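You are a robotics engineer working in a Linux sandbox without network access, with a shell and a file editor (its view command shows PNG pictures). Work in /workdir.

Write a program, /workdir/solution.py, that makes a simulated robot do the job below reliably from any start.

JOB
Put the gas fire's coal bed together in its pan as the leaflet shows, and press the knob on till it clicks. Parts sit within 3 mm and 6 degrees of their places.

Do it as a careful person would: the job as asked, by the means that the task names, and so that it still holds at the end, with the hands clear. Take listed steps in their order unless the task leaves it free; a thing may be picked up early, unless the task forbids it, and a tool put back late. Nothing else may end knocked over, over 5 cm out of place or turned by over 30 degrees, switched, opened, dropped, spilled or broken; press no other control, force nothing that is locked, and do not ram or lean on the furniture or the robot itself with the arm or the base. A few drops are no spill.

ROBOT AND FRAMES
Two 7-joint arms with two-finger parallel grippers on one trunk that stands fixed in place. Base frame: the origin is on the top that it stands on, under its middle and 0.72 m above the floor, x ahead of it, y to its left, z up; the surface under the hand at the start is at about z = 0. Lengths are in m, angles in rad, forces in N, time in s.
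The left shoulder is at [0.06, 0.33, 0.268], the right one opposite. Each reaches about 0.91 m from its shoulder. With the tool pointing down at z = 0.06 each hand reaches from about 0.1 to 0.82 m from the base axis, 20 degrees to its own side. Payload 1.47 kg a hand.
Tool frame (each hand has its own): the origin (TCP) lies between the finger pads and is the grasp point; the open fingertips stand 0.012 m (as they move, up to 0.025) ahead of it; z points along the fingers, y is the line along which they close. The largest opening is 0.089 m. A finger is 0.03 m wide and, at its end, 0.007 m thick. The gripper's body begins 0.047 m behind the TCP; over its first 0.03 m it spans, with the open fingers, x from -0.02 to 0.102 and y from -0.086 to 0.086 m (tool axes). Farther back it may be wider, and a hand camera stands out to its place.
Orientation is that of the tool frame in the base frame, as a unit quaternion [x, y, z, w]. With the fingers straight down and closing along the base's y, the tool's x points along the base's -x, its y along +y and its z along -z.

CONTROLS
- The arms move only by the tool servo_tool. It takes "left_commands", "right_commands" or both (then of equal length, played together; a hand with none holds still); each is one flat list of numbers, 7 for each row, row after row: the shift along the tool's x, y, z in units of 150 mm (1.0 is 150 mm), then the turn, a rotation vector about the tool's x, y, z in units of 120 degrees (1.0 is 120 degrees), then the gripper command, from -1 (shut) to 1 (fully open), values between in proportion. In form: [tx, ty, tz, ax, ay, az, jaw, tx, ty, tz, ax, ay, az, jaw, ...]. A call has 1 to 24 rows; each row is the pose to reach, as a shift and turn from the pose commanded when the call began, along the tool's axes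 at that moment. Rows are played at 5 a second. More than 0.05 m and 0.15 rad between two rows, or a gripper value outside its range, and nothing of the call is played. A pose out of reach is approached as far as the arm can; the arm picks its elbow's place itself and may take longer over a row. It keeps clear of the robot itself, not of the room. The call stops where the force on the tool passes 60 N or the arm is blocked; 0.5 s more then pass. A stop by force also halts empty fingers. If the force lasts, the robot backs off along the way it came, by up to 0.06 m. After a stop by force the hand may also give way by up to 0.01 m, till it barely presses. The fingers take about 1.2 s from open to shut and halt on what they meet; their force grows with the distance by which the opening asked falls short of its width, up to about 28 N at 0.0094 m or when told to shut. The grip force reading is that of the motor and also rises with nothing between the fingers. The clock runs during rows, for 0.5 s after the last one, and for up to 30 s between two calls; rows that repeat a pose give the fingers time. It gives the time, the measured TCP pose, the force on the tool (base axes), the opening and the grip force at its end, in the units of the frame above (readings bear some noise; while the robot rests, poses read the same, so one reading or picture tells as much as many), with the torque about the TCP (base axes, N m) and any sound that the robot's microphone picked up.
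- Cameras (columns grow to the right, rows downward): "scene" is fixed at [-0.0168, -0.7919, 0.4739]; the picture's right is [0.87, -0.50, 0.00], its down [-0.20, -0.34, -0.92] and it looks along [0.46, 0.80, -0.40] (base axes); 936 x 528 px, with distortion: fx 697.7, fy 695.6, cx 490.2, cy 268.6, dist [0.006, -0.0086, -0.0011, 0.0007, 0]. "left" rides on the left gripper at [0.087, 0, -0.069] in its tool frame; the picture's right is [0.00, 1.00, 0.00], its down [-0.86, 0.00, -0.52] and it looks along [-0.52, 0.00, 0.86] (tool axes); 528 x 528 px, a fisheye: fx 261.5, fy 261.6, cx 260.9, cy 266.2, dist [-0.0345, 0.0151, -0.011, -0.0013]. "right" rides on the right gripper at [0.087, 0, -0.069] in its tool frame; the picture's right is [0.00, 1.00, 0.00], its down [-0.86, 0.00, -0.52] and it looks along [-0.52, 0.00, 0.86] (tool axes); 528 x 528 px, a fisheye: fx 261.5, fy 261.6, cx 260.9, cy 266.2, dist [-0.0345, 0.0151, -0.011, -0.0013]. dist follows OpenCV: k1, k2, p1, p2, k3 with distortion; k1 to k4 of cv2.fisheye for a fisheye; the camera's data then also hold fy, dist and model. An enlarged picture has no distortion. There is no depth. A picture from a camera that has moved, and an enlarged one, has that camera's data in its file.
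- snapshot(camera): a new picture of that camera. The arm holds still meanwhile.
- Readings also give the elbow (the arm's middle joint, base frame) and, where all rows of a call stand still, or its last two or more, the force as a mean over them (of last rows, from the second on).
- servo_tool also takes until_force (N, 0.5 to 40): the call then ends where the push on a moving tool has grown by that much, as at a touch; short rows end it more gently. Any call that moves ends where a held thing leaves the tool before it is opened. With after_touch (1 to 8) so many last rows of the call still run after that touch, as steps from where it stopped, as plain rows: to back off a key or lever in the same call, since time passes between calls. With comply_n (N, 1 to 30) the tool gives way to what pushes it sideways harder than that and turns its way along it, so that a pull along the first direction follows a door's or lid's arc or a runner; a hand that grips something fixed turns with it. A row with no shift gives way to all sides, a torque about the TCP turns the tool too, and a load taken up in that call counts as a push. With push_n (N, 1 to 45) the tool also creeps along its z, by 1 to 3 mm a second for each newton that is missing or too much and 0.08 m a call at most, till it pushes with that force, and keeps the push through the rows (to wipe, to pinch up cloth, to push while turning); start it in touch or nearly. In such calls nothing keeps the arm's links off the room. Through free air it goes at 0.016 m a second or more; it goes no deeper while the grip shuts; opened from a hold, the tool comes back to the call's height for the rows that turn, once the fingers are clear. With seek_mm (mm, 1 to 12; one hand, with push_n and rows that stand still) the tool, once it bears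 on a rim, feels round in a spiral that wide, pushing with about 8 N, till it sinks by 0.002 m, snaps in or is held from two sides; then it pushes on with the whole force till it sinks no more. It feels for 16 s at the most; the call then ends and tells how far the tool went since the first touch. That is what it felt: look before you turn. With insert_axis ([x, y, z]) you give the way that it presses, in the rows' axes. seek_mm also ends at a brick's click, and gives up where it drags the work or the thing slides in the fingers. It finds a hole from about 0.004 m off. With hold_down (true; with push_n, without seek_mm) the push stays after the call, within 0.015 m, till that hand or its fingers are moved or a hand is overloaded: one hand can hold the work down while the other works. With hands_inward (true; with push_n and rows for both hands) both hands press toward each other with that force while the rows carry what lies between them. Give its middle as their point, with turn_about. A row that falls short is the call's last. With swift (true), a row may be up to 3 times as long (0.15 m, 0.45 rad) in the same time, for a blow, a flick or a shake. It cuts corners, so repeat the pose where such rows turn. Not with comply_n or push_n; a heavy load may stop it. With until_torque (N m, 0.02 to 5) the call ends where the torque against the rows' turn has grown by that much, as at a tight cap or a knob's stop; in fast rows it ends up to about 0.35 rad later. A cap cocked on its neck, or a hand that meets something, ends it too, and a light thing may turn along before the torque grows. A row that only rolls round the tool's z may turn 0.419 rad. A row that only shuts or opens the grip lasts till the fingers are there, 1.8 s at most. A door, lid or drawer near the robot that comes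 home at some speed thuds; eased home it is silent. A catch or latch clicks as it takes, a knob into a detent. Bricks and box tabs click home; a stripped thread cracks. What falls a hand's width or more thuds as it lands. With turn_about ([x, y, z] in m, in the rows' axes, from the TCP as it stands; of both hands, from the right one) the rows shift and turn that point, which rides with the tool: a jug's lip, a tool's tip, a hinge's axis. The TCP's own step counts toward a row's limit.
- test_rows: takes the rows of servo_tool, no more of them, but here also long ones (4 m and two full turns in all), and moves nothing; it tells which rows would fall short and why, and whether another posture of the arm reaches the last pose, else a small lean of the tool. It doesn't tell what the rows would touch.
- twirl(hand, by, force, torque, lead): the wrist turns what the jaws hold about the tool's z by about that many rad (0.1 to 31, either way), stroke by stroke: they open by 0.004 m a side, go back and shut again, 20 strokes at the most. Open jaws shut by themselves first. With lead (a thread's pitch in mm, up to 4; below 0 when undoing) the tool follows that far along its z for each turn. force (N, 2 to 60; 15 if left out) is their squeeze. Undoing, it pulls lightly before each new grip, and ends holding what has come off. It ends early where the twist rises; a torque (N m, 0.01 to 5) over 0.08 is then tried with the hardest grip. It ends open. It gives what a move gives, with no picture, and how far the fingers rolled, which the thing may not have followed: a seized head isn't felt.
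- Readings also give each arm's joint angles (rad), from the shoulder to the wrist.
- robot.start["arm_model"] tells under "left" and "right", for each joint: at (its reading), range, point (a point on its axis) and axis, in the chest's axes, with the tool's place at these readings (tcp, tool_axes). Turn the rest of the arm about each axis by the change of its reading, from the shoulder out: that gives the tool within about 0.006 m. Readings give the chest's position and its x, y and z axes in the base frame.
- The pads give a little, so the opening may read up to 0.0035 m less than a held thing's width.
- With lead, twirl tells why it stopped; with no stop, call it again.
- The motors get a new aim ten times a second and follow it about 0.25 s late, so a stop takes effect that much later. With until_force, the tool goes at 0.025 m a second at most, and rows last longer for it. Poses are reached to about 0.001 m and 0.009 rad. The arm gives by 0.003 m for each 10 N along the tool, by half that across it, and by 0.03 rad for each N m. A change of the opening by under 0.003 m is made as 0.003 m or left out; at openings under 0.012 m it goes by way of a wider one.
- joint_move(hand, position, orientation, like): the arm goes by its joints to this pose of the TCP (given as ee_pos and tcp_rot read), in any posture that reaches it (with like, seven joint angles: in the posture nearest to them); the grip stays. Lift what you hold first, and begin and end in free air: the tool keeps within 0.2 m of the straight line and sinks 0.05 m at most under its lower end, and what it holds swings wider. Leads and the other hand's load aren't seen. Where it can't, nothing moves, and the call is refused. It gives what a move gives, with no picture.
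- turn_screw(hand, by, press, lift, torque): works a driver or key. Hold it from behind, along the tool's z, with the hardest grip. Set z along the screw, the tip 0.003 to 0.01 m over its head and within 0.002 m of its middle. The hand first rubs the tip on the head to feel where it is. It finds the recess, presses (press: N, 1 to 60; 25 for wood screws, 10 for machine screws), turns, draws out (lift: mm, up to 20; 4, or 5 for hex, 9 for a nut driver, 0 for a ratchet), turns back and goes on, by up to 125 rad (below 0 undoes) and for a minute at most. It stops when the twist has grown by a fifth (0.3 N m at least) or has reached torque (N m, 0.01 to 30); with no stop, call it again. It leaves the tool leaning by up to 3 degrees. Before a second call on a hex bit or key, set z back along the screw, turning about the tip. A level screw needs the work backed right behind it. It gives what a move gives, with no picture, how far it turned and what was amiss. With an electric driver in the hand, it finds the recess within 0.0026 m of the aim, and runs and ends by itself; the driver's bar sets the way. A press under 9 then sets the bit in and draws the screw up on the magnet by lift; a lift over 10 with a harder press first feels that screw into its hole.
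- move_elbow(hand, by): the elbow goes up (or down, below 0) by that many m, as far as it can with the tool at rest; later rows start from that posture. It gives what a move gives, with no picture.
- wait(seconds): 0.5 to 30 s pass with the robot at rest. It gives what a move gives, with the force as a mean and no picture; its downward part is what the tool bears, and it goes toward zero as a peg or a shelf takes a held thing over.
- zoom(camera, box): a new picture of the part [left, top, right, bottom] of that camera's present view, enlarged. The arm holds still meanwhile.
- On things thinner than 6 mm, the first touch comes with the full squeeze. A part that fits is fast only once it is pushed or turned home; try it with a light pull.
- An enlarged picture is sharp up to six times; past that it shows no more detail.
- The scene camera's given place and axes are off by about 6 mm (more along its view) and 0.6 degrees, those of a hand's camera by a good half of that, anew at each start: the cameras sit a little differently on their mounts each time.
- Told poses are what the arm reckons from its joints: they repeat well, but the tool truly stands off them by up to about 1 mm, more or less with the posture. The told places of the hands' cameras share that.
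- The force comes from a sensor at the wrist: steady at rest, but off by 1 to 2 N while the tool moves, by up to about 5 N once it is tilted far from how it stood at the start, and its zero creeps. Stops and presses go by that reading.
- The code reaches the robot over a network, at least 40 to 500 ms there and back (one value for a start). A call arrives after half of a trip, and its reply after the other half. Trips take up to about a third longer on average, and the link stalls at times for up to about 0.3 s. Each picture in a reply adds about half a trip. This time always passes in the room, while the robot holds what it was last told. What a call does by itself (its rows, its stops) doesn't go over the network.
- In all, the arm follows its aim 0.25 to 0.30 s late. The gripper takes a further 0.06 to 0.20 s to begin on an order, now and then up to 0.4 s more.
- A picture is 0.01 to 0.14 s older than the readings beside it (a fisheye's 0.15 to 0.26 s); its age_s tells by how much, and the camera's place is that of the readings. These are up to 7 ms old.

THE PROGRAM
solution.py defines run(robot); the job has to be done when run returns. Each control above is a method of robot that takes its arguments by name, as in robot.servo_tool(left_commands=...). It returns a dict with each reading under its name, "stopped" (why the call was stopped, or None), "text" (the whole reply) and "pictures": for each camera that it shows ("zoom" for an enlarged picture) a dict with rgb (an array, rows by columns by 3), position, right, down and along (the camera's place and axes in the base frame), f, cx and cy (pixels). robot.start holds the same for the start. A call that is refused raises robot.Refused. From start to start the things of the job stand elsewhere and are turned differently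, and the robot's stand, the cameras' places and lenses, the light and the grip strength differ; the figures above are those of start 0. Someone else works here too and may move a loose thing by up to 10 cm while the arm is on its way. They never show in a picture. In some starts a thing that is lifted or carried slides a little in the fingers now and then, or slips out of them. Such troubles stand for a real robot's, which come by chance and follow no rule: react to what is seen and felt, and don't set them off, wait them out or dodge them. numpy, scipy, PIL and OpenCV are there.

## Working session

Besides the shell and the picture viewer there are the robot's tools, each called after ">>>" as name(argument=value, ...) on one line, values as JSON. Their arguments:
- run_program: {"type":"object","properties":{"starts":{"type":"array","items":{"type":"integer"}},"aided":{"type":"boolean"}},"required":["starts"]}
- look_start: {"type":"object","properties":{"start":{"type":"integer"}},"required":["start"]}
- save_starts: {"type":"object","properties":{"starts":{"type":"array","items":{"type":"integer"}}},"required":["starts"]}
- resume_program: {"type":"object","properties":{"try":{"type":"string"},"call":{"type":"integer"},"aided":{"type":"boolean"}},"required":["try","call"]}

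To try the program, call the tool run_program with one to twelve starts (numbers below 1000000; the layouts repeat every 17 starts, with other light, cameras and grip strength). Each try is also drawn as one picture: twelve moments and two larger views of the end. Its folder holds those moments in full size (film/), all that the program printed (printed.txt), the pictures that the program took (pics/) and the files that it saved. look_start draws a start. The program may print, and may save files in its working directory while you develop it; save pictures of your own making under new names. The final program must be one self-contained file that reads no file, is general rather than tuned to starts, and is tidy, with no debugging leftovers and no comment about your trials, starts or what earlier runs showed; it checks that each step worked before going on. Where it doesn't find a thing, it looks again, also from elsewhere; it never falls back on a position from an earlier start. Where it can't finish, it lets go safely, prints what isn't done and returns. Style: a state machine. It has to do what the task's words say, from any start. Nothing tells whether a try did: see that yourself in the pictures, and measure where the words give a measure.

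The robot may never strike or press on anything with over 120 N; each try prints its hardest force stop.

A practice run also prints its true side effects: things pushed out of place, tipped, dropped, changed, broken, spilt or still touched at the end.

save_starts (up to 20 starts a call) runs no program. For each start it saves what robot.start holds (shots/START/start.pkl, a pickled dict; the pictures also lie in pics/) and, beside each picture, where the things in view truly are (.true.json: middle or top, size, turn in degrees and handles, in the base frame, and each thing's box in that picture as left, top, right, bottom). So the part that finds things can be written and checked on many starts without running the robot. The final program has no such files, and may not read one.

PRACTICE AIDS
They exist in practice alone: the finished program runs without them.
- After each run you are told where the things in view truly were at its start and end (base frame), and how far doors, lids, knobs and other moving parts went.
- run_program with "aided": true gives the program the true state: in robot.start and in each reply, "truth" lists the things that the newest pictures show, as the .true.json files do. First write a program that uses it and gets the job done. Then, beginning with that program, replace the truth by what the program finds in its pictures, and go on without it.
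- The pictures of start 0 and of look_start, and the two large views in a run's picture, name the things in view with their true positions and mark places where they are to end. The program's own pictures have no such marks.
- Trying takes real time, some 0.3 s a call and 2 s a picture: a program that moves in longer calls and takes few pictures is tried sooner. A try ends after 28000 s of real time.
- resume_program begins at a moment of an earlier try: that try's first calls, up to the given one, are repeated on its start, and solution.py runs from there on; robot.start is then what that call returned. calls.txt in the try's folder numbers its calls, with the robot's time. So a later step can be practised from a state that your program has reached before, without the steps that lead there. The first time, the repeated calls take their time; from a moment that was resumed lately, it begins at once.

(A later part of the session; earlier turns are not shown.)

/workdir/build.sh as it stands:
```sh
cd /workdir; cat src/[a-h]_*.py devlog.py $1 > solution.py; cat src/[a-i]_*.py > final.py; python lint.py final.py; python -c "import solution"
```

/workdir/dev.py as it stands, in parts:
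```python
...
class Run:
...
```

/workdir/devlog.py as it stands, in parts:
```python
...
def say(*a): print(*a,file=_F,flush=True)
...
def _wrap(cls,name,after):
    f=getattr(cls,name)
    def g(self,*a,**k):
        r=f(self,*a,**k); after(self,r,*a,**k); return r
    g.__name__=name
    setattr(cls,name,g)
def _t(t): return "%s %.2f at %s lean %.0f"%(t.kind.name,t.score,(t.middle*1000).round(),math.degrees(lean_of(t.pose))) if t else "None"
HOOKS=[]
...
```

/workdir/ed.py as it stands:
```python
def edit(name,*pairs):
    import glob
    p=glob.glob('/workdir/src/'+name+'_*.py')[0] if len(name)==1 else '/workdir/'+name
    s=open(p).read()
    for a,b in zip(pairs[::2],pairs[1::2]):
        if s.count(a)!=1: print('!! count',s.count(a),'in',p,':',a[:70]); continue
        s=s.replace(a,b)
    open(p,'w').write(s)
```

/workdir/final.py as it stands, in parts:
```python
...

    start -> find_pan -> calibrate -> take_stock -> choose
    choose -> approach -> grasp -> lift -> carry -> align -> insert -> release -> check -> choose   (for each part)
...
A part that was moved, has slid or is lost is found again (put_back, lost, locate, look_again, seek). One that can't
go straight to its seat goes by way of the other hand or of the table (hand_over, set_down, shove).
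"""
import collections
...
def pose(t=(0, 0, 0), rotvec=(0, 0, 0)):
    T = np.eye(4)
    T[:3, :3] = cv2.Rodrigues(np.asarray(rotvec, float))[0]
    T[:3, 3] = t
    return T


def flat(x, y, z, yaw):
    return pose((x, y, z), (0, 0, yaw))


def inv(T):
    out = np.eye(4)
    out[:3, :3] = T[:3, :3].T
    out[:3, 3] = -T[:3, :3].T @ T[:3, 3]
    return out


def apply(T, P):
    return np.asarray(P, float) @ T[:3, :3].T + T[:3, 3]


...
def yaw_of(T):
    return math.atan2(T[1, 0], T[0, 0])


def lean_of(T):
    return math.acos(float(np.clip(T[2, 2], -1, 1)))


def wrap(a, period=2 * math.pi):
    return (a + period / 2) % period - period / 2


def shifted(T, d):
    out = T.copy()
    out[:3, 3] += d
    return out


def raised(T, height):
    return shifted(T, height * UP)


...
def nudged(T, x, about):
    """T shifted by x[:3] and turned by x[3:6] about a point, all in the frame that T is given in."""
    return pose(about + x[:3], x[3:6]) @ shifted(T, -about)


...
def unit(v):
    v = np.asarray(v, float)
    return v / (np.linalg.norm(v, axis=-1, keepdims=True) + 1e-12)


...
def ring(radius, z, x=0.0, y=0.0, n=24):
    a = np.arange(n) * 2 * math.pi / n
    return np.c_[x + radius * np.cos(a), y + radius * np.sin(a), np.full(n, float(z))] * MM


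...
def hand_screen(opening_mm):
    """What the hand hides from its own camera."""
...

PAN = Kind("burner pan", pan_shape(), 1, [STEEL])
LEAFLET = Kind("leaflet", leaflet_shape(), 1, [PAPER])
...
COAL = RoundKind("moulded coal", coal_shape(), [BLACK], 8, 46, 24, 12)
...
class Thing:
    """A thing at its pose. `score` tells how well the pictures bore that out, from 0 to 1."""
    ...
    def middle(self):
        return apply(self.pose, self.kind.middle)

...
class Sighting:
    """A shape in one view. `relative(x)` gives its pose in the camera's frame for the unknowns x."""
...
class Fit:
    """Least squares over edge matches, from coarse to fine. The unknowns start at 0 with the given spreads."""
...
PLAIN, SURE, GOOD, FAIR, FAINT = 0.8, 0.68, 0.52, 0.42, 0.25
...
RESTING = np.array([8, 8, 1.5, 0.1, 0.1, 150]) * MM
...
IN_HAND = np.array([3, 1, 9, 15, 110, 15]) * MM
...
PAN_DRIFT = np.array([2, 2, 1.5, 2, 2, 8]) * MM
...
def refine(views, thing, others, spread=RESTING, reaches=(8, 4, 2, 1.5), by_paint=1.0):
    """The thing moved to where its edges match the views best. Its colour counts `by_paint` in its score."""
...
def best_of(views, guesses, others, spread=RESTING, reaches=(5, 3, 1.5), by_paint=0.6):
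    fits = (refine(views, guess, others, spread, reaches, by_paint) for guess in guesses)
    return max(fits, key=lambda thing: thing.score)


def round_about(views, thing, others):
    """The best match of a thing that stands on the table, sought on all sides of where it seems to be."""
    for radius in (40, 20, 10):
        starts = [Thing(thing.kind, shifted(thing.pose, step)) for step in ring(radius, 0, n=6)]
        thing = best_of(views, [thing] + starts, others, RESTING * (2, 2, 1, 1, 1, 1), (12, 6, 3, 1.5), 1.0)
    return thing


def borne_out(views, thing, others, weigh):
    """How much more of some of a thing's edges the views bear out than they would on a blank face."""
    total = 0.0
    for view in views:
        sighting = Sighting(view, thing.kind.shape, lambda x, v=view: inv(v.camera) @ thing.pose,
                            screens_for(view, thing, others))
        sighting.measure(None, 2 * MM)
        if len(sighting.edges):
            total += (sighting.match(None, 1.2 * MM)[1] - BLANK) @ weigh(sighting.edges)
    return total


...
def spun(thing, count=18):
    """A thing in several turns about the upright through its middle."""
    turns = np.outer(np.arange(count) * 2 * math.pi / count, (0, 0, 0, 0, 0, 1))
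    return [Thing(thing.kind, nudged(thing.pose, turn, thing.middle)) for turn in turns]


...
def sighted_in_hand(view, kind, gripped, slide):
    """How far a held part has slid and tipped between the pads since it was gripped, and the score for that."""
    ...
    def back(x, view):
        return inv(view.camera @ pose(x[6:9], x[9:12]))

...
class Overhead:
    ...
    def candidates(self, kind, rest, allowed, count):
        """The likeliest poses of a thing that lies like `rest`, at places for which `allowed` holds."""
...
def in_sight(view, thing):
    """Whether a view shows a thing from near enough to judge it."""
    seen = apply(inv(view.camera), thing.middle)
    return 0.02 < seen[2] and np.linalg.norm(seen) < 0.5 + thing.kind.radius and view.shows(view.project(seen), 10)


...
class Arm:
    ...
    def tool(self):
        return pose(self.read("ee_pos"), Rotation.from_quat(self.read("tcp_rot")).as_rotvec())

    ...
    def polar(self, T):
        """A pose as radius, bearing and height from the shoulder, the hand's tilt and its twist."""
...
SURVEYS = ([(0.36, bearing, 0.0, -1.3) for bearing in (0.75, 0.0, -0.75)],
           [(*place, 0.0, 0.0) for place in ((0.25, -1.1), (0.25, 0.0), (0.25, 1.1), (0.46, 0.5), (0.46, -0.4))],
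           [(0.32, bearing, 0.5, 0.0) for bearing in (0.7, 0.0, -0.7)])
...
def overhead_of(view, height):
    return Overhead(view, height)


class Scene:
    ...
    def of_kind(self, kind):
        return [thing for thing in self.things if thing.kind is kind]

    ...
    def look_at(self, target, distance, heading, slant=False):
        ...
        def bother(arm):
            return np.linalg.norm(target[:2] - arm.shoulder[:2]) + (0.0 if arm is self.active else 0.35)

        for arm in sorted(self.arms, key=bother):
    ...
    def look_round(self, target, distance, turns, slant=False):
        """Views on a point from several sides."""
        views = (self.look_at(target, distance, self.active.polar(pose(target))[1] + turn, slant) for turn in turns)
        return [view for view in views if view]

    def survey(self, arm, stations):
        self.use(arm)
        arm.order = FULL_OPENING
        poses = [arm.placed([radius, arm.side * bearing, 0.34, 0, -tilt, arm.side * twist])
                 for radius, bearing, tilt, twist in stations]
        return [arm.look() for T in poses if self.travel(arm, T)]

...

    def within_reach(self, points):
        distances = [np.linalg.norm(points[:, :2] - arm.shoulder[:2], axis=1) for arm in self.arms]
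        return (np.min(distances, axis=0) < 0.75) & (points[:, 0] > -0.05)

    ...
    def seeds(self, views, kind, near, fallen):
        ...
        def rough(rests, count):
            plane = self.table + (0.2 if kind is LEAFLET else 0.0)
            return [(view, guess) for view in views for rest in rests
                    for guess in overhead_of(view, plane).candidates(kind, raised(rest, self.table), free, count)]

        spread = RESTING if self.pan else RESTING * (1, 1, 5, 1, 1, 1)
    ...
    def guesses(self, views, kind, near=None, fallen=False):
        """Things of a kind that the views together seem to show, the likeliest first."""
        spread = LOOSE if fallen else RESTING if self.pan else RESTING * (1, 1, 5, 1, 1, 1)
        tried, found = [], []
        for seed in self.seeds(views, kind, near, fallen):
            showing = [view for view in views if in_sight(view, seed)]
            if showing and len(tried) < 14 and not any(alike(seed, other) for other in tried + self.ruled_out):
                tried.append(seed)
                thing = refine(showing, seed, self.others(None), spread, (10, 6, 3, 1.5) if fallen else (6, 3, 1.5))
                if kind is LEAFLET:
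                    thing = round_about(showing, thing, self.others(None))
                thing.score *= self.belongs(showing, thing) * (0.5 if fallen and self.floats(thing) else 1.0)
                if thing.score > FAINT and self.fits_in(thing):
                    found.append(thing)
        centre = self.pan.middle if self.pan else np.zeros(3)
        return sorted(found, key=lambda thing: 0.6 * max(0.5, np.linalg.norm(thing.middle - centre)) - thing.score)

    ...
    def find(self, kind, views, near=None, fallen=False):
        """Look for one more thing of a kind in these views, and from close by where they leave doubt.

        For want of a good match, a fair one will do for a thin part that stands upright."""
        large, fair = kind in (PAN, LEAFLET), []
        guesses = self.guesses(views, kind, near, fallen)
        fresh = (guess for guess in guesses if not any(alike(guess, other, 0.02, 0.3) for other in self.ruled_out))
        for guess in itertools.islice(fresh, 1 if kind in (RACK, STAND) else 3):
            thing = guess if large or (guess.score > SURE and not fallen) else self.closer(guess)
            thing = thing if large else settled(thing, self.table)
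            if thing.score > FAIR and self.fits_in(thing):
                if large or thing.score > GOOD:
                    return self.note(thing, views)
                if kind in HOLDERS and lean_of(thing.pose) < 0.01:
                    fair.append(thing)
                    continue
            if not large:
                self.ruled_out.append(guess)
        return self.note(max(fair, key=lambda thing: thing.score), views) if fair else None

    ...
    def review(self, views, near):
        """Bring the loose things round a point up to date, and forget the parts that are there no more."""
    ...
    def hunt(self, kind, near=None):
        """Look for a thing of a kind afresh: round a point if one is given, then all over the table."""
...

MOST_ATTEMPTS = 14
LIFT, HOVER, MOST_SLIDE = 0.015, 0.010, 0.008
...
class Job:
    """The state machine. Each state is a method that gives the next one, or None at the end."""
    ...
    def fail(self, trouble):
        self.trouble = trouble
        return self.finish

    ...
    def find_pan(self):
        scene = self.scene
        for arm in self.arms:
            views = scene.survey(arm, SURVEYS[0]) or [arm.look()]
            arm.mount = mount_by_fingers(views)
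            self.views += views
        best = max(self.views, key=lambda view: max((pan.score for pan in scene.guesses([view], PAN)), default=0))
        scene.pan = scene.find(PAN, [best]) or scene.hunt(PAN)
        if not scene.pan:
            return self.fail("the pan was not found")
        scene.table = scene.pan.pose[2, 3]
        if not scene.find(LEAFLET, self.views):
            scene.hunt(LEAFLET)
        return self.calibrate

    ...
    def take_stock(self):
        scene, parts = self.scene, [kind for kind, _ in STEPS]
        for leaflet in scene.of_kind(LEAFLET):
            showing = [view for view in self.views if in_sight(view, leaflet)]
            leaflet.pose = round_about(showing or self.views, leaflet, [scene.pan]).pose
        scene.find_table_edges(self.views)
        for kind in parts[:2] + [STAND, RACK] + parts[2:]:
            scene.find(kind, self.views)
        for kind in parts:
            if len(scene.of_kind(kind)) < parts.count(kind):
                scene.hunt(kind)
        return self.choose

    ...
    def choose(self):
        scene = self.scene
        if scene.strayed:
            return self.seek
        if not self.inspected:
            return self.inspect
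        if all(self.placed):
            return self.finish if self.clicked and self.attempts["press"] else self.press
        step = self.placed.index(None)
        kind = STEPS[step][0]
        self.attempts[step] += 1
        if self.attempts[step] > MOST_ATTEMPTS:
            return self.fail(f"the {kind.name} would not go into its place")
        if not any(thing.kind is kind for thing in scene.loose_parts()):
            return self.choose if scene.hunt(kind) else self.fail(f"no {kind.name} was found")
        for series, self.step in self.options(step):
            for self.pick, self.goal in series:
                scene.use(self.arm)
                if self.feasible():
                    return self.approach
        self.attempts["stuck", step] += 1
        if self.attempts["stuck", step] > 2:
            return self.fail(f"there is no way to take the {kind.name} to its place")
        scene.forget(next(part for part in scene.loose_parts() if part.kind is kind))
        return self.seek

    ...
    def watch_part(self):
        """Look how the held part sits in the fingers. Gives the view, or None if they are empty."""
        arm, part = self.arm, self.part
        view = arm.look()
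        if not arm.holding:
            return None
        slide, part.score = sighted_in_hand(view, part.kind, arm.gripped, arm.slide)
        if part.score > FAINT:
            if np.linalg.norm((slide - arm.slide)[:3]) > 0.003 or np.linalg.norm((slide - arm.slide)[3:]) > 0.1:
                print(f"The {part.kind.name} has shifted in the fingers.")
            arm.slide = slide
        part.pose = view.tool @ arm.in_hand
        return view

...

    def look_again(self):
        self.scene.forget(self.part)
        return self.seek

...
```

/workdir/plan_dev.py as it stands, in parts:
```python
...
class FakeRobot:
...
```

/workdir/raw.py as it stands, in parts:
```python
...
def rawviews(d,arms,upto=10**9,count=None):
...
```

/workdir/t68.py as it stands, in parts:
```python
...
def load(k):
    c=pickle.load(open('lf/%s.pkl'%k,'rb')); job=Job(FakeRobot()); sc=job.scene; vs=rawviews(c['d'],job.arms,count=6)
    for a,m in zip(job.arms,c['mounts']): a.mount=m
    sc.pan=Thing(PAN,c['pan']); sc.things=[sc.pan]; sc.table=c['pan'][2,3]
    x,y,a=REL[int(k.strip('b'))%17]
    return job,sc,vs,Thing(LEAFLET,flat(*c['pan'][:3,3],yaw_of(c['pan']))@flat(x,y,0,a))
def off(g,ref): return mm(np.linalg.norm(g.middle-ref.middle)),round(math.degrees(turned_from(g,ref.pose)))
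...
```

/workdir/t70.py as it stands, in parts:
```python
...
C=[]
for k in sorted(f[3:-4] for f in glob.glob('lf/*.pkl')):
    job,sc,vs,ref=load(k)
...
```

View /workdir/v/a.png

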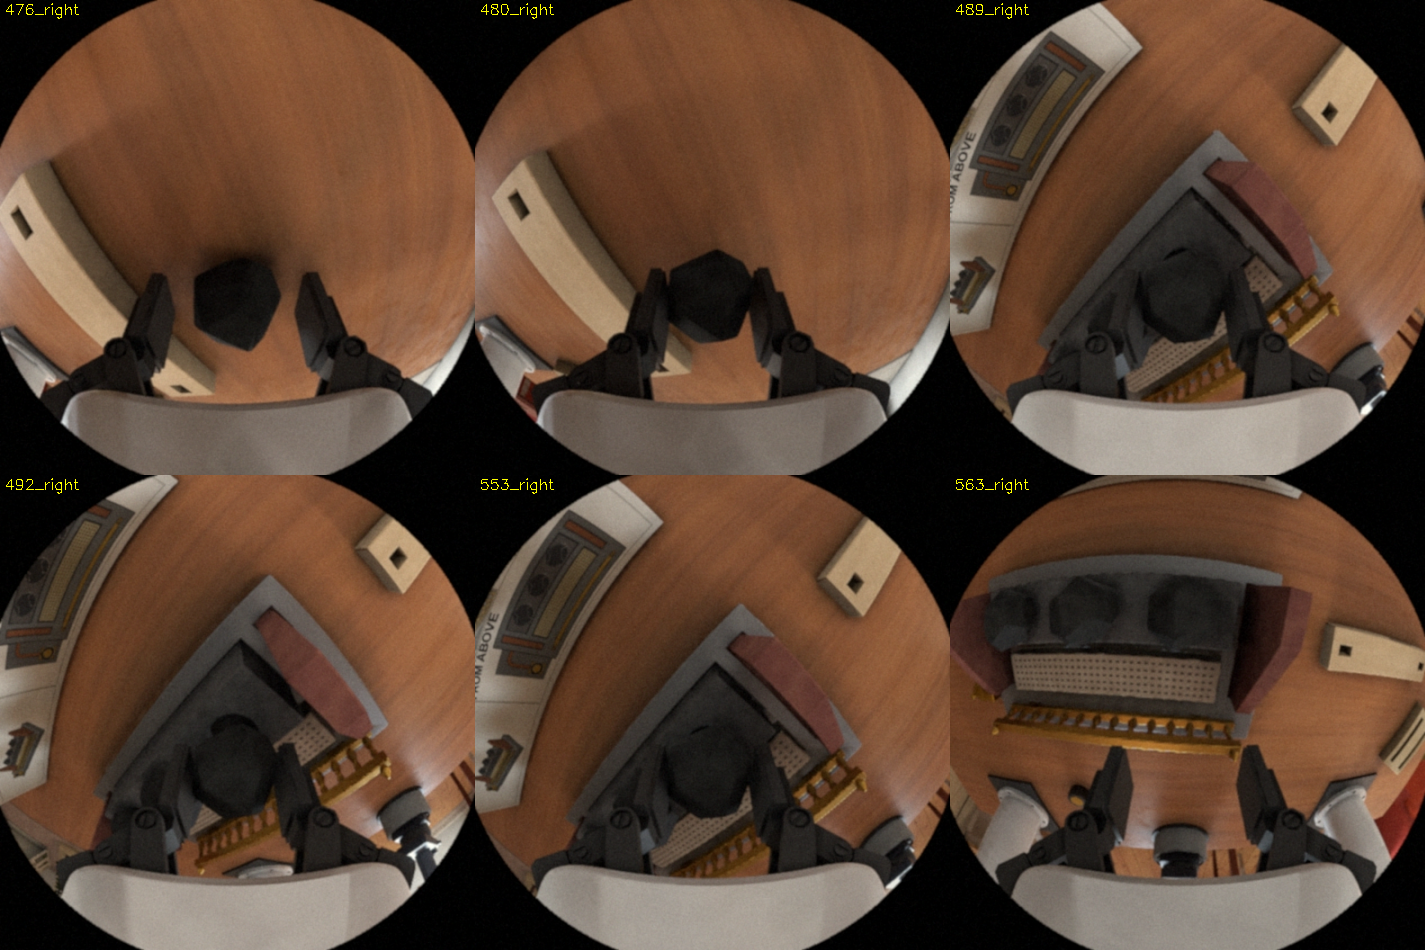

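```bash
cd /workdir && python - <<'EOF'
import glob,re,numpy as np,collections
R=collections.defaultdict(list)
for f in sorted(glob.glob('runs/*/dev.txt')):
    if int(f[5:8])<30: continue
    st=''
    for l in open(f):
        if l[0]!=' ': st=l
        m=re.search(r'held (\S+) slid \[(.*?)\] \[(.*?)\] err \[(.*?)\] tilt (\d+)/(\d+)\S* dyaw (\S+)',l)
        if m and ('coal ' in st and 'support' not in st or 'knob' in st):
            k=st.split()[0]+' '+st.split()[2]; e=abs(int(m[5])-int(m[6])); R[k].append((e,float(m[1]),abs(float(m[3].split()[1])),int(m[6])))
            if e>4 or (int(m[6])>5 and st.startswith('lift') and int(m[6])<30): print(f[5:-8],st.split()[:5],l.strip()[:130])
for k,v in R.items(): print(k,len(v),np.percentile(v,[50,90,99],axis=0).T.round(2).tolist())
EOF
cat > t71.py <<'EOF'
from raw import *
job=Job(FakeRobot()); L=pickle.load(open('runs/047_start70012/log.pkl','rb'))
for a in job.arms: a.mount=L[-1]['mounts'][a.name]
V={v.n:v for v in rawviews('runs/046_start70012',job.arms)}
sc=job.scene; sc.table=L[-1]['table']
t=Thing(COAL,flat(0.463,-0.274,sc.table,math.radians(23)))
V[476].opening=0.066; t=best_of([V[476]],spun(t),[],RESTING*(.5,.5,.15,1,1,.5)); print(t.score,t.pose[:3,3],math.degrees(yaw_of(t.pose)))
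g=inv(V[476].tool)@t.pose; g[1,3]=0
for n in [480,486,489,492,495,501,504,516,553]:
    v=V[n]; v.opening=0.044; back=inv(v.camera)@v.tool; spread=IN_HAND*(0.7,1,1,3,1,8)
    s=Sighting(v,COAL.shape,lambda x:back@nudged(g,x,np.zeros(3)),[(hand_screen(44),back)])
    fs=[Fit([s],spread,(5,3,1.5,1.5),(0,0,0,0,p,0)) for p in(-0.3,-0.2,-0.1,0,0.1,0.2,0.3)]
    print(n,['%.0f:%.2f'%(math.degrees(f.x[4]),f.score) for f in fs],max(fs,key=lambda f:f.score).x*(1e3,1e3,1e3,57,57,57))
EOF
python t71.py
```

```text
030_start166 ['lift', 'moulded', 'coal', 'call', '397'] held 0.85 slid [-1.9 -0.8 -0.3] [0.3 8.4 2.9] err [1.  0.5 1.9] tilt 8/14 dyaw -3
038_start179 ['lift', 'moulded', 'coal', 'call', '465'] held 0.77 slid [-1.5 -0.1  1.4] [ 3.1 -7.9  1.3] err [-0.5 -3.1 -2.6] tilt 79/72 dyaw -10
041_start182 ['align', 'valve', 'knob', 'call', '449'] held 0.79 slid [ 0.  -0.   1.1] [-0.3  7.9 -0.3] err [ 1.3  1.1 -2.3] tilt 7/1 dyaw 131
041_start189 ['align', 'moulded', 'coal', 'call', '493'] held 0.87 slid [ 1.7  0.  -1.3] [-0.3 -5.   1.7] err [ 0.9 -0.3  1.1] tilt 5/0 dyaw -3
lift coal 183 [[1.0, 2.0, 4.36], [0.93, 0.96, 0.97], [0.8, 1.7, 3.72], [0.0, 0.0, 94.0]]
align coal 439 [[1.0, 2.0, 3.0], [0.86, 0.9, 0.93], [1.1, 2.7, 5.0], [1.0, 3.0, 5.0]]
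lift knob 74 [[1.0, 1.0, 1.27], [0.91, 0.96, 0.98], [0.5, 1.0, 2.06], [0.0, 0.0, 112.84]]
align knob 144 [[0.5, 1.0, 3.0], [0.89, 0.95, 0.97], [0.55, 1.37, 3.93], [1.0, 1.0, 3.0]]
set_down knob 14 [[1.0, 1.0, 1.87], [0.88, 0.94, 0.94], [0.85, 1.51, 1.6], [1.0, 39.3, 86.28]]
carry coal 12 [[1.0, 2.0, 2.0], [0.94, 0.95, 0.95], [0.7, 2.08, 2.1], [0.0, 0.0, 0.0]]
set_down coal 5 [[2.0, 3.6, 3.96], [0.93, 0.93, 0.93], [1.5, 2.82, 3.25], [32.0, 46.6, 54.16]]
0.8561381735649337 [ 0.464 -0.275 -0.007] 23.228496340354102
480 ['-8:0.48', '-14:0.88', '-14:0.89', '-1:0.74', '-0:0.74', '-1:0.74', '-0:0.73'] [  5.838  -0.09    2.086  -0.327 -14.047   0.276]
486 ['2:0.49', '1:0.68', '-11:0.80', '-10:0.79', '-0:0.72', '-0:0.72', '2:0.72'] [  6.093   0.128   0.978   0.924 -10.448  -0.782]
489 ['4:0.60', '-1:0.60', '-3:0.69', '2:0.72', '1:0.71', '1:0.71', '2:0.73'] [ 4.1    0.165 -1.61   0.78   2.288 -2.066]
492 ['-4:0.59', '-4:0.57', '-7:0.66', '-8:0.66', '-6:0.65', '-1:0.66', '-3:0.66'] [ 4.88   0.09  -0.277  0.369 -3.326 -2.268]
495 ['1:0.50', '7:0.60', '-2:0.65', '-2:0.65', '-2:0.65', '1:0.69', '3:0.68'] [ 4.054  0.164 -1.162  1.104  0.587 -2.138]
501 ['-8:0.49', '14:0.49', '-13:0.75', '-0:0.67', '1:0.70', '-0:0.71', '9:0.63'] [  6.308  -0.063   1.49   -0.201 -13.335  -0.098]
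504 ['-1:0.53', '2:0.57', '-4:0.63', '0:0.67', '2:0.69', '-0:0.67', '9:0.68'] [ 4.732 -0.213 -1.818 -0.495  1.881 -1.695]
516 ['-2:0.58', '1:0.54', '-9:0.75', '-4:0.70', '-4:0.71', '0:0.71', '0:0.71'] [ 5.963 -0.092  0.476  0.851 -9.159 -2.46 ]
553 ['-6:0.51', '2:0.69', '-4:0.66', '-4:0.64', '6:0.68', '5:0.68', '6:0.68'] [ 3.684 -0.116 -1.305 -0.226  1.983 -1.913]
```

```bash
cd /workdir && cat >> t71.py <<'EOF'
print('rebased')
x,sco=sighted_in_hand(V[480],COAL,g,np.zeros(6)); print(x,sco)
fs=[Fit([Sighting(V[480],COAL.shape,lambda x:inv(V[480].camera)@V[480].tool@nudged(g,x,np.zeros(3)),[(hand_screen(44),back)])],spread,(5,3,1.5,1.5),(0,0,0,0,-0.2,0))]
g2=nudged(g,fs[0].x,np.zeros(3)); sl=np.zeros(6)
for n in [486,489,492,495,501,504,507,513,516,519,523,553]:
    v=V[n]; v.opening=0.044; back=inv(v.camera)@v.tool
    s=Sighting(v,COAL.shape,lambda x:back@nudged(g2,x,np.zeros(3)),[(hand_screen(44),back)])
    sl,sco=sighted_in_hand(v,COAL,g2,sl); f=Fit([s],spread*0.15,(2,1.5))
    print(n,sl*(1e3,1e3,1e3,57,57,57),'%.2f'%sco,'still %.2f'%f.score,'%.1f'%math.degrees(f.x[4]))
EOF
python t71.py | sed -n '/rebased/,$p'
```

```text
rebased
[ 0.006 -0.     0.002 -0.006 -0.246  0.005] 0.8870016372429366
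486 [ 1.925  0.098 -0.609  0.395 -2.739 -0.604] 0.84 still 0.78 0.1
489 [ 1.782 -0.257 -0.834  0.314 -2.079 -2.602] 0.76 still 0.69 -0.3
492 [ 1.692 -0.18  -0.748 -0.441 -2.721 -1.52 ] 0.79 still 0.71 -0.2
495 [ 2.645 -0.085 -1.461  0.593 -1.598 -2.637] 0.76 still 0.69 -0.1
501 [ 1.783 -0.401 -0.847 -1.275 -2.575 -2.238] 0.78 still 0.74 -0.0
504 [ 1.863  0.186 -0.771  0.986 -2.313 -0.227] 0.77 still 0.70 -0.2
507 [ 1.925  0.144 -0.72   0.508 -2.754 -0.085] 0.76 still 0.73 -0.1
513 [ 1.979  0.045 -0.845  0.394 -2.369  0.234] 0.78 still 0.72 0.1
516 [ 1.88  -0.295 -0.928 -0.541 -2.573 -2.594] 0.78 still 0.75 -0.2
519 [ 2.516 -0.379 -1.473 -0.753 -1.67  -2.623] 0.74 still 0.66 -0.2
523 [ 1.997 -0.385 -0.997 -0.541 -2.47  -3.097] 0.80 still 0.75 -0.2
553 [ 1.791 -0.138 -1.252  0.195 -0.728 -2.104] 0.80 still 0.74 -0.0
```

```bash
cd /workdir && python - <<'EOF'
from ed import edit
edit('d',
'''def borne_out(views, thing, others, weigh):
''','''def judged_singly(views, thing, others):
    """A large thing with the mean score of the better half of the views, each of which may shift it a little."""
    scores = sorted(refine([view], thing, others, PAN_DRIFT, (4, 2, 1.5)).score for view in views)
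    return Thing(thing.kind, thing.pose, float(np.mean(scores[len(scores) // 2:])))


def best_leaflet(views, starts, others):
    """The best match from these starts. The lines printed on it and the pan's edges make many near misses."""
    def best(leaflets):
        return max((judged_singly(views, leaflet, others) for leaflet in leaflets), key=lambda leaflet: leaflet.score)

    def drawn_in(leaflets):
        return [refine(views, leaflet, others, RESTING * (2, 2, 1, 1, 1, 1), (12, 6, 3, 1.5)) for leaflet in leaflets]

    found = best(starts + drawn_in(starts))
    for radius in (40, 20, 10):
        found = best([found] + drawn_in(Thing(LEAFLET, shifted(found.pose, step)) for step in ring(radius, 0, n=6)))
    return found


def borne_out(views, thing, others, weigh):
''',
'''def round_about(views, thing, others):
    """The best match of a thing that stands on the table, sought on all sides of where it seems to be."""
    for radius in (40, 20, 10):
        starts = [Thing(thing.kind, shifted(thing.pose, step)) for step in ring(radius, 0, n=6)]
        thing = best_of(views, [thing] + starts, others, RESTING * (2, 2, 1, 1, 1, 1), (12, 6, 3, 1.5), 1.0)
    return thing


''','')
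edit('g',
'''    def within_reach(self, points):
''','''    def find_leaflet(self, views):
        """Note where the leaflet stands, near the pan and facing it. Tells whether the views show it well."""
        def near_pan(points):
            return np.linalg.norm(points - self.pan.middle, axis=1) < 0.6

        starts, others = self.of_kind(LEAFLET), [thing for thing in self.things if thing.kind is not LEAFLET]
        standing = raised(LEAFLET.lies[0], self.table)
        for view in views:
            rough = overhead_of(view, self.table + 0.2).candidates(LEAFLET, standing, near_pan, 12)
            facing = [guess for guess in rough if guess.pose[:3, 1] @ unit(guess.middle - self.pan.middle) > 0.5]
            starts += [refine([view], guess, others) for guess in facing[:4]]
        if not starts or not views:
            return False
        leaflet = best_leaflet(views, starts, others)
        if leaflet.score > FAINT:
            self.things = others + [leaflet]
        return leaflet.score > GOOD

    def within_reach(self, points):
''',
'''            plane = self.table + (0.2 if kind is LEAFLET else 0.0)
            return [(view, guess) for view in views for rest in rests
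                    for guess in overhead_of(view, plane).candidates(kind, raised(rest, self.table), free, count)]
''','''            return [(view, guess) for view in views for rest in rests
                    for guess in overhead_of(view, self.table).candidates(kind, raised(rest, self.table), free, count)]
''',
'''                if kind is LEAFLET:
                    thing = round_about(showing, thing, self.others(None))
''','',
'''        large, fair = kind in (PAN, LEAFLET), []
''','''        large, fair = kind is PAN, []
''',
'''            return np.linalg.norm(target[:2] - arm.shoulder[:2]) + (0.0 if arm is self.active else 0.35)
''','''            radius, bearing = arm.polar(pose(target))[:2]
            return radius + max(0.0, -arm.side * bearing - 1.0) + (0.0 if arm is self.active else 0.35)
''')
edit('h',
'''        if not scene.find(LEAFLET, self.views):
            scene.hunt(LEAFLET)
''','''        if not scene.find_leaflet(self.views):
            scene.find_leaflet(self.views + [view for arm in self.arms for view in scene.survey(arm, SURVEYS[2])])
''',
'''        for leaflet in scene.of_kind(LEAFLET):
            showing = [view for view in self.views if in_sight(view, leaflet)]
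            leaflet.pose = round_about(showing or self.views, leaflet, [scene.pan]).pose
''','''        scene.find_leaflet(self.views)
        scene.on_table += [leaflet.middle[:2] for leaflet in scene.of_kind(LEAFLET)]
''',
'''            return self.fail(f"the {kind.name} would not go into its place")
''','''            return self.fail(f"the {kind.name} would not go into its place")
        if self.attempts[step] == MOST_ATTEMPTS // 2:
            return self.look_over
''',
'''    def look_again(self):
''','''    def look_over(self):
        """A step makes no headway: look afresh at what stands round the pan."""
        scene = self.scene
        views = [view for arm in self.arms for view in scene.survey(arm, SURVEYS[0])]
        scene.find_leaflet(views)
        scene.review(scene.look_round(scene.pan.middle, 0.22, (1.0, 0.0, -1.0)), scene.pan.middle)
        self.inspected = False
        return self.choose

    def look_again(self):
''',
'''MOST_ATTEMPTS = 14''','''MOST_ATTEMPTS = 15''',
'''        """Look how the held part sits in the fingers. Gives the view, or None if they are empty."""
        arm, part = self.arm, self.part
''','''        """Look how the held part sits in the fingers. Gives the view, or None if they are empty.

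        A coal shows badly against the dark support, so it is judged from how it sat when last plainly seen."""
        arm, part = self.arm, self.part
        if part.kind is COAL and part.score > PLAIN:
            arm.gripped, arm.slide = arm.in_hand, np.zeros(6)
''',
'''has shifted in the fingers.")''','''seems to have shifted in the fingers.")''')
edit('a','''go straight to its seat goes by way of the other hand or of the table (hand_over, set_down, shove).
''','''go straight to its seat goes by way of the other hand or of the table (hand_over, set_down, shove). Where a step
makes no headway, the pan's surroundings are looked at afresh (look_over).
''')
EOF
sh build.sh; grep -n "round_about\|LEAFLET" final.py | cut -c1-140
cat > t72.py <<'EOF'
from t68 import *
import os
ks=sorted(f[3:-4] for f in glob.glob('lf/*.pkl'))
for k in ks[int(sys.argv[1])::2]:
    job,sc,vs,ref=load(k); t0=time.process_time(); sc.find_leaflet(vs); g=sc.of_kind(LEAFLET)[0]; t1=time.process_time()
    out=[k,*off(g,ref),round(g.score,2),round(t1-t0)]
    d=pickle.load(open('lf/%s.pkl'%k,'rb'))['d']
    if os.path.exists(d+'/log.pkl'):
        L=pickle.load(open(d+'/log.pkl','rb')); ls=[l for l in L if l['tag'] not in('find_pan','calibrate')]
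        if ls and L.index(ls[0]) if False else ls:
            l=ls[0]; n=len(L)-len(ls); av=rawviews(d,job.arms,count=n); av=av[:6]+av[-6:]
            for a in job.arms: a.mount=l['mounts'][a.name]
            P=[T for nm,T,*_ in l['things'] if nm=='burner pan'][0]; ref=Thing(LEAFLET,P@inv(sc.pan.pose)@ref.pose); sc.pan.pose=P; sc.table=P[2,3]
            t1=time.process_time(); sc.find_leaflet(av); g=sc.of_kind(LEAFLET)[0]; out+=[*off(g,ref),round(g.score,2),round(time.process_time()-t1)]
    print(*out,flush=True)
EOF
export OMP_NUM_THREADS=1 OPENBLAS_NUM_THREADS=1; (python t72.py 0 > lf0.txt 2>&1 & python t72.py 1 > lf1.txt 2>&1; wait); wc -l lf?.txt
```

```text
418:LEAFLET = Kind("leaflet", leaflet_shape(), 1, [PAPER])
720:        found = best([found] + drawn_in(Thing(LEAFLET, shifted(found.pose, step)) for step in ring(radius, 0, n=6)))
1637:        edges = edge_map([overhead_of(view, self.table) for view in views], self.table, self.of_kind(LEAFLET))
1646:        starts, others = self.of_kind(LEAFLET), [thing for thing in self.things if thing.kind is not LEAFLET]
1647:        standing = raised(LEAFLET.lies[0], self.table)
1649:            rough = overhead_of(view, self.table + 0.2).candidates(LEAFLET, standing, near_pan, 12)
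1988:        scene.on_table += [leaflet.middle[:2] for leaflet in scene.of_kind(LEAFLET)]
Still running in the background as job /tmp/bash_jobs.1000/14e9459ab5e0 (pid 11111).
```

```bash
cd /workdir && python - <<'EOF'
import numpy as np
A,B=[],[]
for l in open('lf0.txt').readlines()+open('lf1.txt').readlines():
    try: v=[float(x) for x in l.split()[1:]]
    except: print(l); continue
    A.append(v[:4])
    if len(v)>4: B.append(v[4:])
    if v[0]>7 or v[2]<0.62 or (len(v)>4 and (v[4]>5 or v[6]<0.6)): print(l.strip())
for R in (A,B): print(len(R),np.percentile(R,[0,5,50,95,100],axis=0).T.round(2).tolist())
EOF
cat > t73.py <<'EOF'
from plan_dev import *
res=[]
for d in sorted(glob.glob('runs/*/log.pkl')):
    if int(d[5:8])<36: continue
    R=Run(d[:-8]); L=R.log; seqs=[]
    for i,l in enumerate(L):
        if l['tag']=='lift moulded coal' and 'file' in l and 'gripped' in l:
            s=[l]
            while i+len(s)<len(L) and L[i+len(s)]['tag']=='align moulded coal' and 'file' in L[i+len(s)]: s.append(L[i+len(s)])
            if len(s)>1 and s[-1]['truth']: seqs.append(s)
    for s in seqs:
        h=s[0]['cam']; R.arms[h].mount=s[0]['mounts'][h]; vs=[R.view(l) for l in s]; row=[]
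        for new in (0,1):
            g,sl=s[0]['gripped'][h]; sco=0
            for v in vs:
                if new and sco>PLAIN: g,sl=nudged(g,sl,np.zeros(3)),np.zeros(6)
                sl,sco=sighted_in_hand(v,COAL,g,sl)
            P=v.tool@nudged(g,sl,np.zeros(3)); c=apply(P,(0,0,0.021))
            ts=[t for t in s[-1]['truth'] if t['name']=='moulded coal']
            t=min(ts,key=lambda t:np.linalg.norm(c-t['centre']))
            row+=[np.linalg.norm((c-t['centre'])[:2])*1000,abs(math.degrees(lean_of(P))-t['tilt']),abs(math.degrees(wrap(yaw_of(P)-math.radians(t['yaw'])))),sco]
        res.append(row)
print(len(res)); print(np.percentile(res,[50,90,99,100],axis=0).round(2))
EOF
time python t73.py | tail -6
```

```text
193 11 0 0.68 6
70002 13 0 0.71 5
108 [[0.0, 1.0, 2.0, 6.0, 13.0], [0.0, 0.0, 0.0, 1.0, 2.0], [0.64, 0.68, 0.82, 0.92, 0.95], [4.0, 4.0, 5.0, 6.0, 7.0]]
75 [[1.0, 2.0, 3.0, 4.0, 4.0], [0.0, 0.0, 0.0, 1.0, 1.0], [0.78, 0.85, 0.93, 0.97, 0.98], [9.0, 10.0, 11.0, 13.3, 14.0]]
149
[[1.36 0.56 0.71 0.85 1.43 0.67 0.57 0.85]
 [2.   1.78 1.54 0.9  2.14 1.65 1.88 0.9 ]
 [2.57 2.75 3.12 0.92 2.7  3.07 3.46 0.92]
 [2.87 3.38 4.3  0.92 2.84 3.21 4.   0.92]]
real	2m35.049s
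user	2m31.509s
sys	0m0.484s
```

```bash
cd /workdir && cat > inj.py <<'EOF'
_wrap(Scene,"find_leaflet",lambda s,r,v: say("    HUNT leaflet",r,len(v),[_t(t) for t in s.of_kind(LEAFLET)]))
def _inj(job,name,state):
    if name=="take_stock": job.scene.of_kind(LEAFLET)[0].pose=flat(0.684,0.122,job.scene.table,0.035)
HOOKS.append(_inj)
EOF
sh build.sh inj.py
```

```text
(no output)
```

>>> run_program(starts=[70010], aided=true)

```text
start 70010: the program ran to its end; ended at 1592 s after 905 calls; force stops 0; side effects: none; picture: runs/048_start70010/film.png
truly, at the start (base frame, m): burner pan middle [0.441, 0.219, 0.025], turned -98.0 degrees; burner plaque middle [0.335, 0.487, 0.009], turned -11.0 degrees; coal support middle [0.449, 0.573, 0.021], turned -23.0 degrees; moulded coal middle [0.46, -0.018, 0.017], turned -100.0 degrees; moulded coal middle [0.455, -0.082, 0.017], turned -8.0 degrees; moulded coal middle [0.596, -0.106, 0.017], turned 44.0 degrees; side cheek middle [0.172, -0.07, 0.054], turned -84.0 degrees; side cheek middle [0.178, -0.13, 0.054], turned -84.0 degrees; brass fret middle [0.371, -0.114, 0.041], turned -98.0 degrees; valve knob middle [0.264, 0.323, 0.007], turned 137.0 degrees; fret stand middle [0.371, -0.114, 0.007], turned -98.0 degrees; gas fire leaflet middle [0.661, 0.227, 0.129], turned -97.0 degrees; cheek rack middle [0.175, -0.1, 0.007], turned -84.0 degrees
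truly, at the end (base frame, m): burner pan middle [0.44, 0.219, 0.025], turned -98.0 degrees; burner plaque middle [0.418, 0.192, 0.033], turned -98.0 degrees; coal support middle [0.477, 0.184, 0.045], turned -98.0 degrees; moulded coal middle [0.467, 0.121, 0.083], turned -98.0 degrees; moulded coal middle [0.486, 0.248, 0.083], turned -100.0 degrees; moulded coal middle [0.478, 0.184, 0.083], turned -101.0 degrees; side cheek middle [0.469, 0.308, 0.064], turned -98.0 degrees; side cheek middle [0.434, 0.066, 0.064], turned -98.0 degrees; brass fret middle [0.37, 0.199, 0.051], turned -98.0 degrees; valve knob middle [0.416, 0.372, 0.051], turned 134.0 degrees; cedar slat middle [0.224, -0.643, 0.073], turned -99.0 degrees; cedar slat middle [0.269, -0.65, 0.073], turned -99.0 degrees; cedar slat middle [0.313, -0.657, 0.073], turned -99.0 degrees; cedar slat middle [0.358, -0.664, 0.073], turned -99.0 degrees; cedar slat middle [0.402, -0.67, 0.073], turned -99.0 degrees; slat rack middle [0.313, -0.657, 0.01], turned -99.0 degrees
The burner plaque seems to have shifted in the fingers.
The coal support seems to have shifted in the fingers.
The coal support seems to have shifted in the fingers.
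The moulded coal is not seen where it was; looking for it.
The moulded coal seems to have shifted in the fingers.
The moulded coal seems to have shifted in the fingers.
The coal bed is laid and the knob has clicked on.
```

```bash
cd /workdir && python rep.py 048; grep -n "look_over\|CHOSE" runs/048_start70010/dev.txt | cut -c1-100; grep -c "test_rows" runs/048_start70010/dev.txt; cp final.py solution.py
```

```text
== 048_start70010 END ok calls 905 pics 189 t 1592 cpu 305  {'grasp': 17, 'insert': 12, 'look_again': 1, 'locate': 8, 'set_down': 7, 'press': 1}
   find_pan call 9 | HUNT leaflet True 6 ['leaflet 0.82 at [660. 223. 129.] lean 0']
   take_stock call 67 | HUNT leaflet True 12 ['leaflet 0.93 at [659. 225. 130.] lean 0']
   take_stock call 67 | closer cheek rack 0.52 at [ 174. -100. 6.] lean 0 err [-1.2 -0.4 -1.1] tilt 0/0 dyaw -1 call 117
   carry moulded coal | travel failed right [ 0.58 0.39 0.06 0.25 -0.05 -1.74] [ 0.66 0.89 0.13 -0.26 0.01 1.55] call 378
   carry moulded coal | travel failed right [ 0.58 0.39 0.06 0.25 -0.05 -1.74] [ 0.66 0.89 0.13 -0.23 0.08 1.28] call 380
   carry moulded coal | GOAL table 46.5 yaw -81 tilt 0
   align moulded coal | held 0.83 slid [-0.3 -0.1 0.3] [ 0.2 -1.2 0.2] err [-1.1 0.9 0.3] tilt 1/4 dyaw 3
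   grasp moulded coal | recheck False err [ -6.3 -64.6 -1. ] tilt 0/0 dyaw 92
   grasp moulded coal | TAKE FAILED left 0.0664
   locate moulded coal | closer moulded coal 0.07 at [458. -80. 25.] lean 99 err [ -2.2 -61.7 8. ] tilt 99/0 dyaw 93 call 489
   locate moulded coal | TRUTH [([0.46, -0.018, 0.017], [0.047, 0.047, 0.042], -100.0, 0), ([0.468, -0.155, 0.017], [0.047, 0.047, 0.042], -8.0, 0), ([0.479, 0.183, 0.083], [0.047, 0.04
   seek moulded coal | HUNT moulded coal moulded coal 0.90 at [ 467. -156. 16.] lean 0 err [-1.4 -0.8 -1. ] tilt 0/0 dyaw -0
   carry moulded coal | GOAL table 43.3 yaw 129 tilt 0
   carry moulded coal | GOAL table 40.0 yaw 129 tilt 0
   carry moulded coal | GOAL table 40.0 yaw 129 tilt 0
   carry moulded coal | GOAL table 40.0 yaw 129 tilt 0
   carry moulded coal | GOAL table 40.0 yaw 129 tilt 0
   lift moulded coal | held 0.97 slid [ 2.2 -0.2 -2. ] [ 0.4 -2.9 -0.3] err [ 0.3 -0.1 0.7] tilt 3/0 dyaw 0
   carry moulded coal | GOAL table 40.0 yaw 129 tilt 0
   look_over moulded co | HUNT leaflet True 6 ['leaflet 0.82 at [660. 224. 128.] lean 0']
   press valve knob | push 45 left [0.4186, 0.3702, 0.0866] [1.0, 0.001, 0.002, 0.003] [1.2, -0.4, 45.0]
39:CHOSE burner plaque left step 0 cost 0.0 lean 0 width 0.038 open 0.058
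58:CHOSE coal support left step 1 cost 5.1 lean 20 width 0.050 open 0.070
100:CHOSE side cheek left step 2 cost 3.1 lean 0 width 0.014 open 0.034
120:CHOSE side cheek right step 3 cost 0.2 lean 0 width 0.014 open 0.034
139:CHOSE brass fret left step 4 cost 1.5 lean 12 width 0.010 open 0.030
158:CHOSE moulded coal right step 5 cost 2.3 lean 15 width 0.046 open 0.066
175:CHOSE moulded coal right step 5 cost 2.1 lean 15 width 0.046 open 0.066
211:CHOSE moulded coal left step 6 cost 2.8 lean 0 width 0.046 open 0.066
225:CHOSE moulded coal left step 6 cost 0.1 lean 0 width 0.046 open 0.066
248:CHOSE moulded coal left step 7 cost 2.1 lean 0 width 0.046 open 0.066
261:CHOSE moulded coal left step 7 cost 0.0 lean 0 width 0.046 open 0.066
274:CHOSE moulded coal left step 7 cost 0.0 lean 0 width 0.046 open 0.066
287:CHOSE moulded coal left step 7 cost 0.0 lean 0 width 0.046 open 0.066
300:CHOSE moulded coal left step 7 cost 0.0 lean 0 width 0.046 open 0.066
313:CHOSE moulded coal left step 7 cost 0.0 lean 0 width 0.046 open 0.066
326:look_over moulded coal call 715 t 1311 cpu 287
349:CHOSE moulded coal left step 7 cost 0.0 lean 0 width 0.046 open 0.066
368:CHOSE valve knob left step 8 cost 1.6 lean 0 width 0.034 open 0.054
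1
```

```bash
cd /workdir && cmp final.py solution.py && cp final.py final_049.py && rm -rf src_v8 && cp -r src src_v8 && grep -c "truth\|pickle\|open(" solution.py
```

```text
0
```

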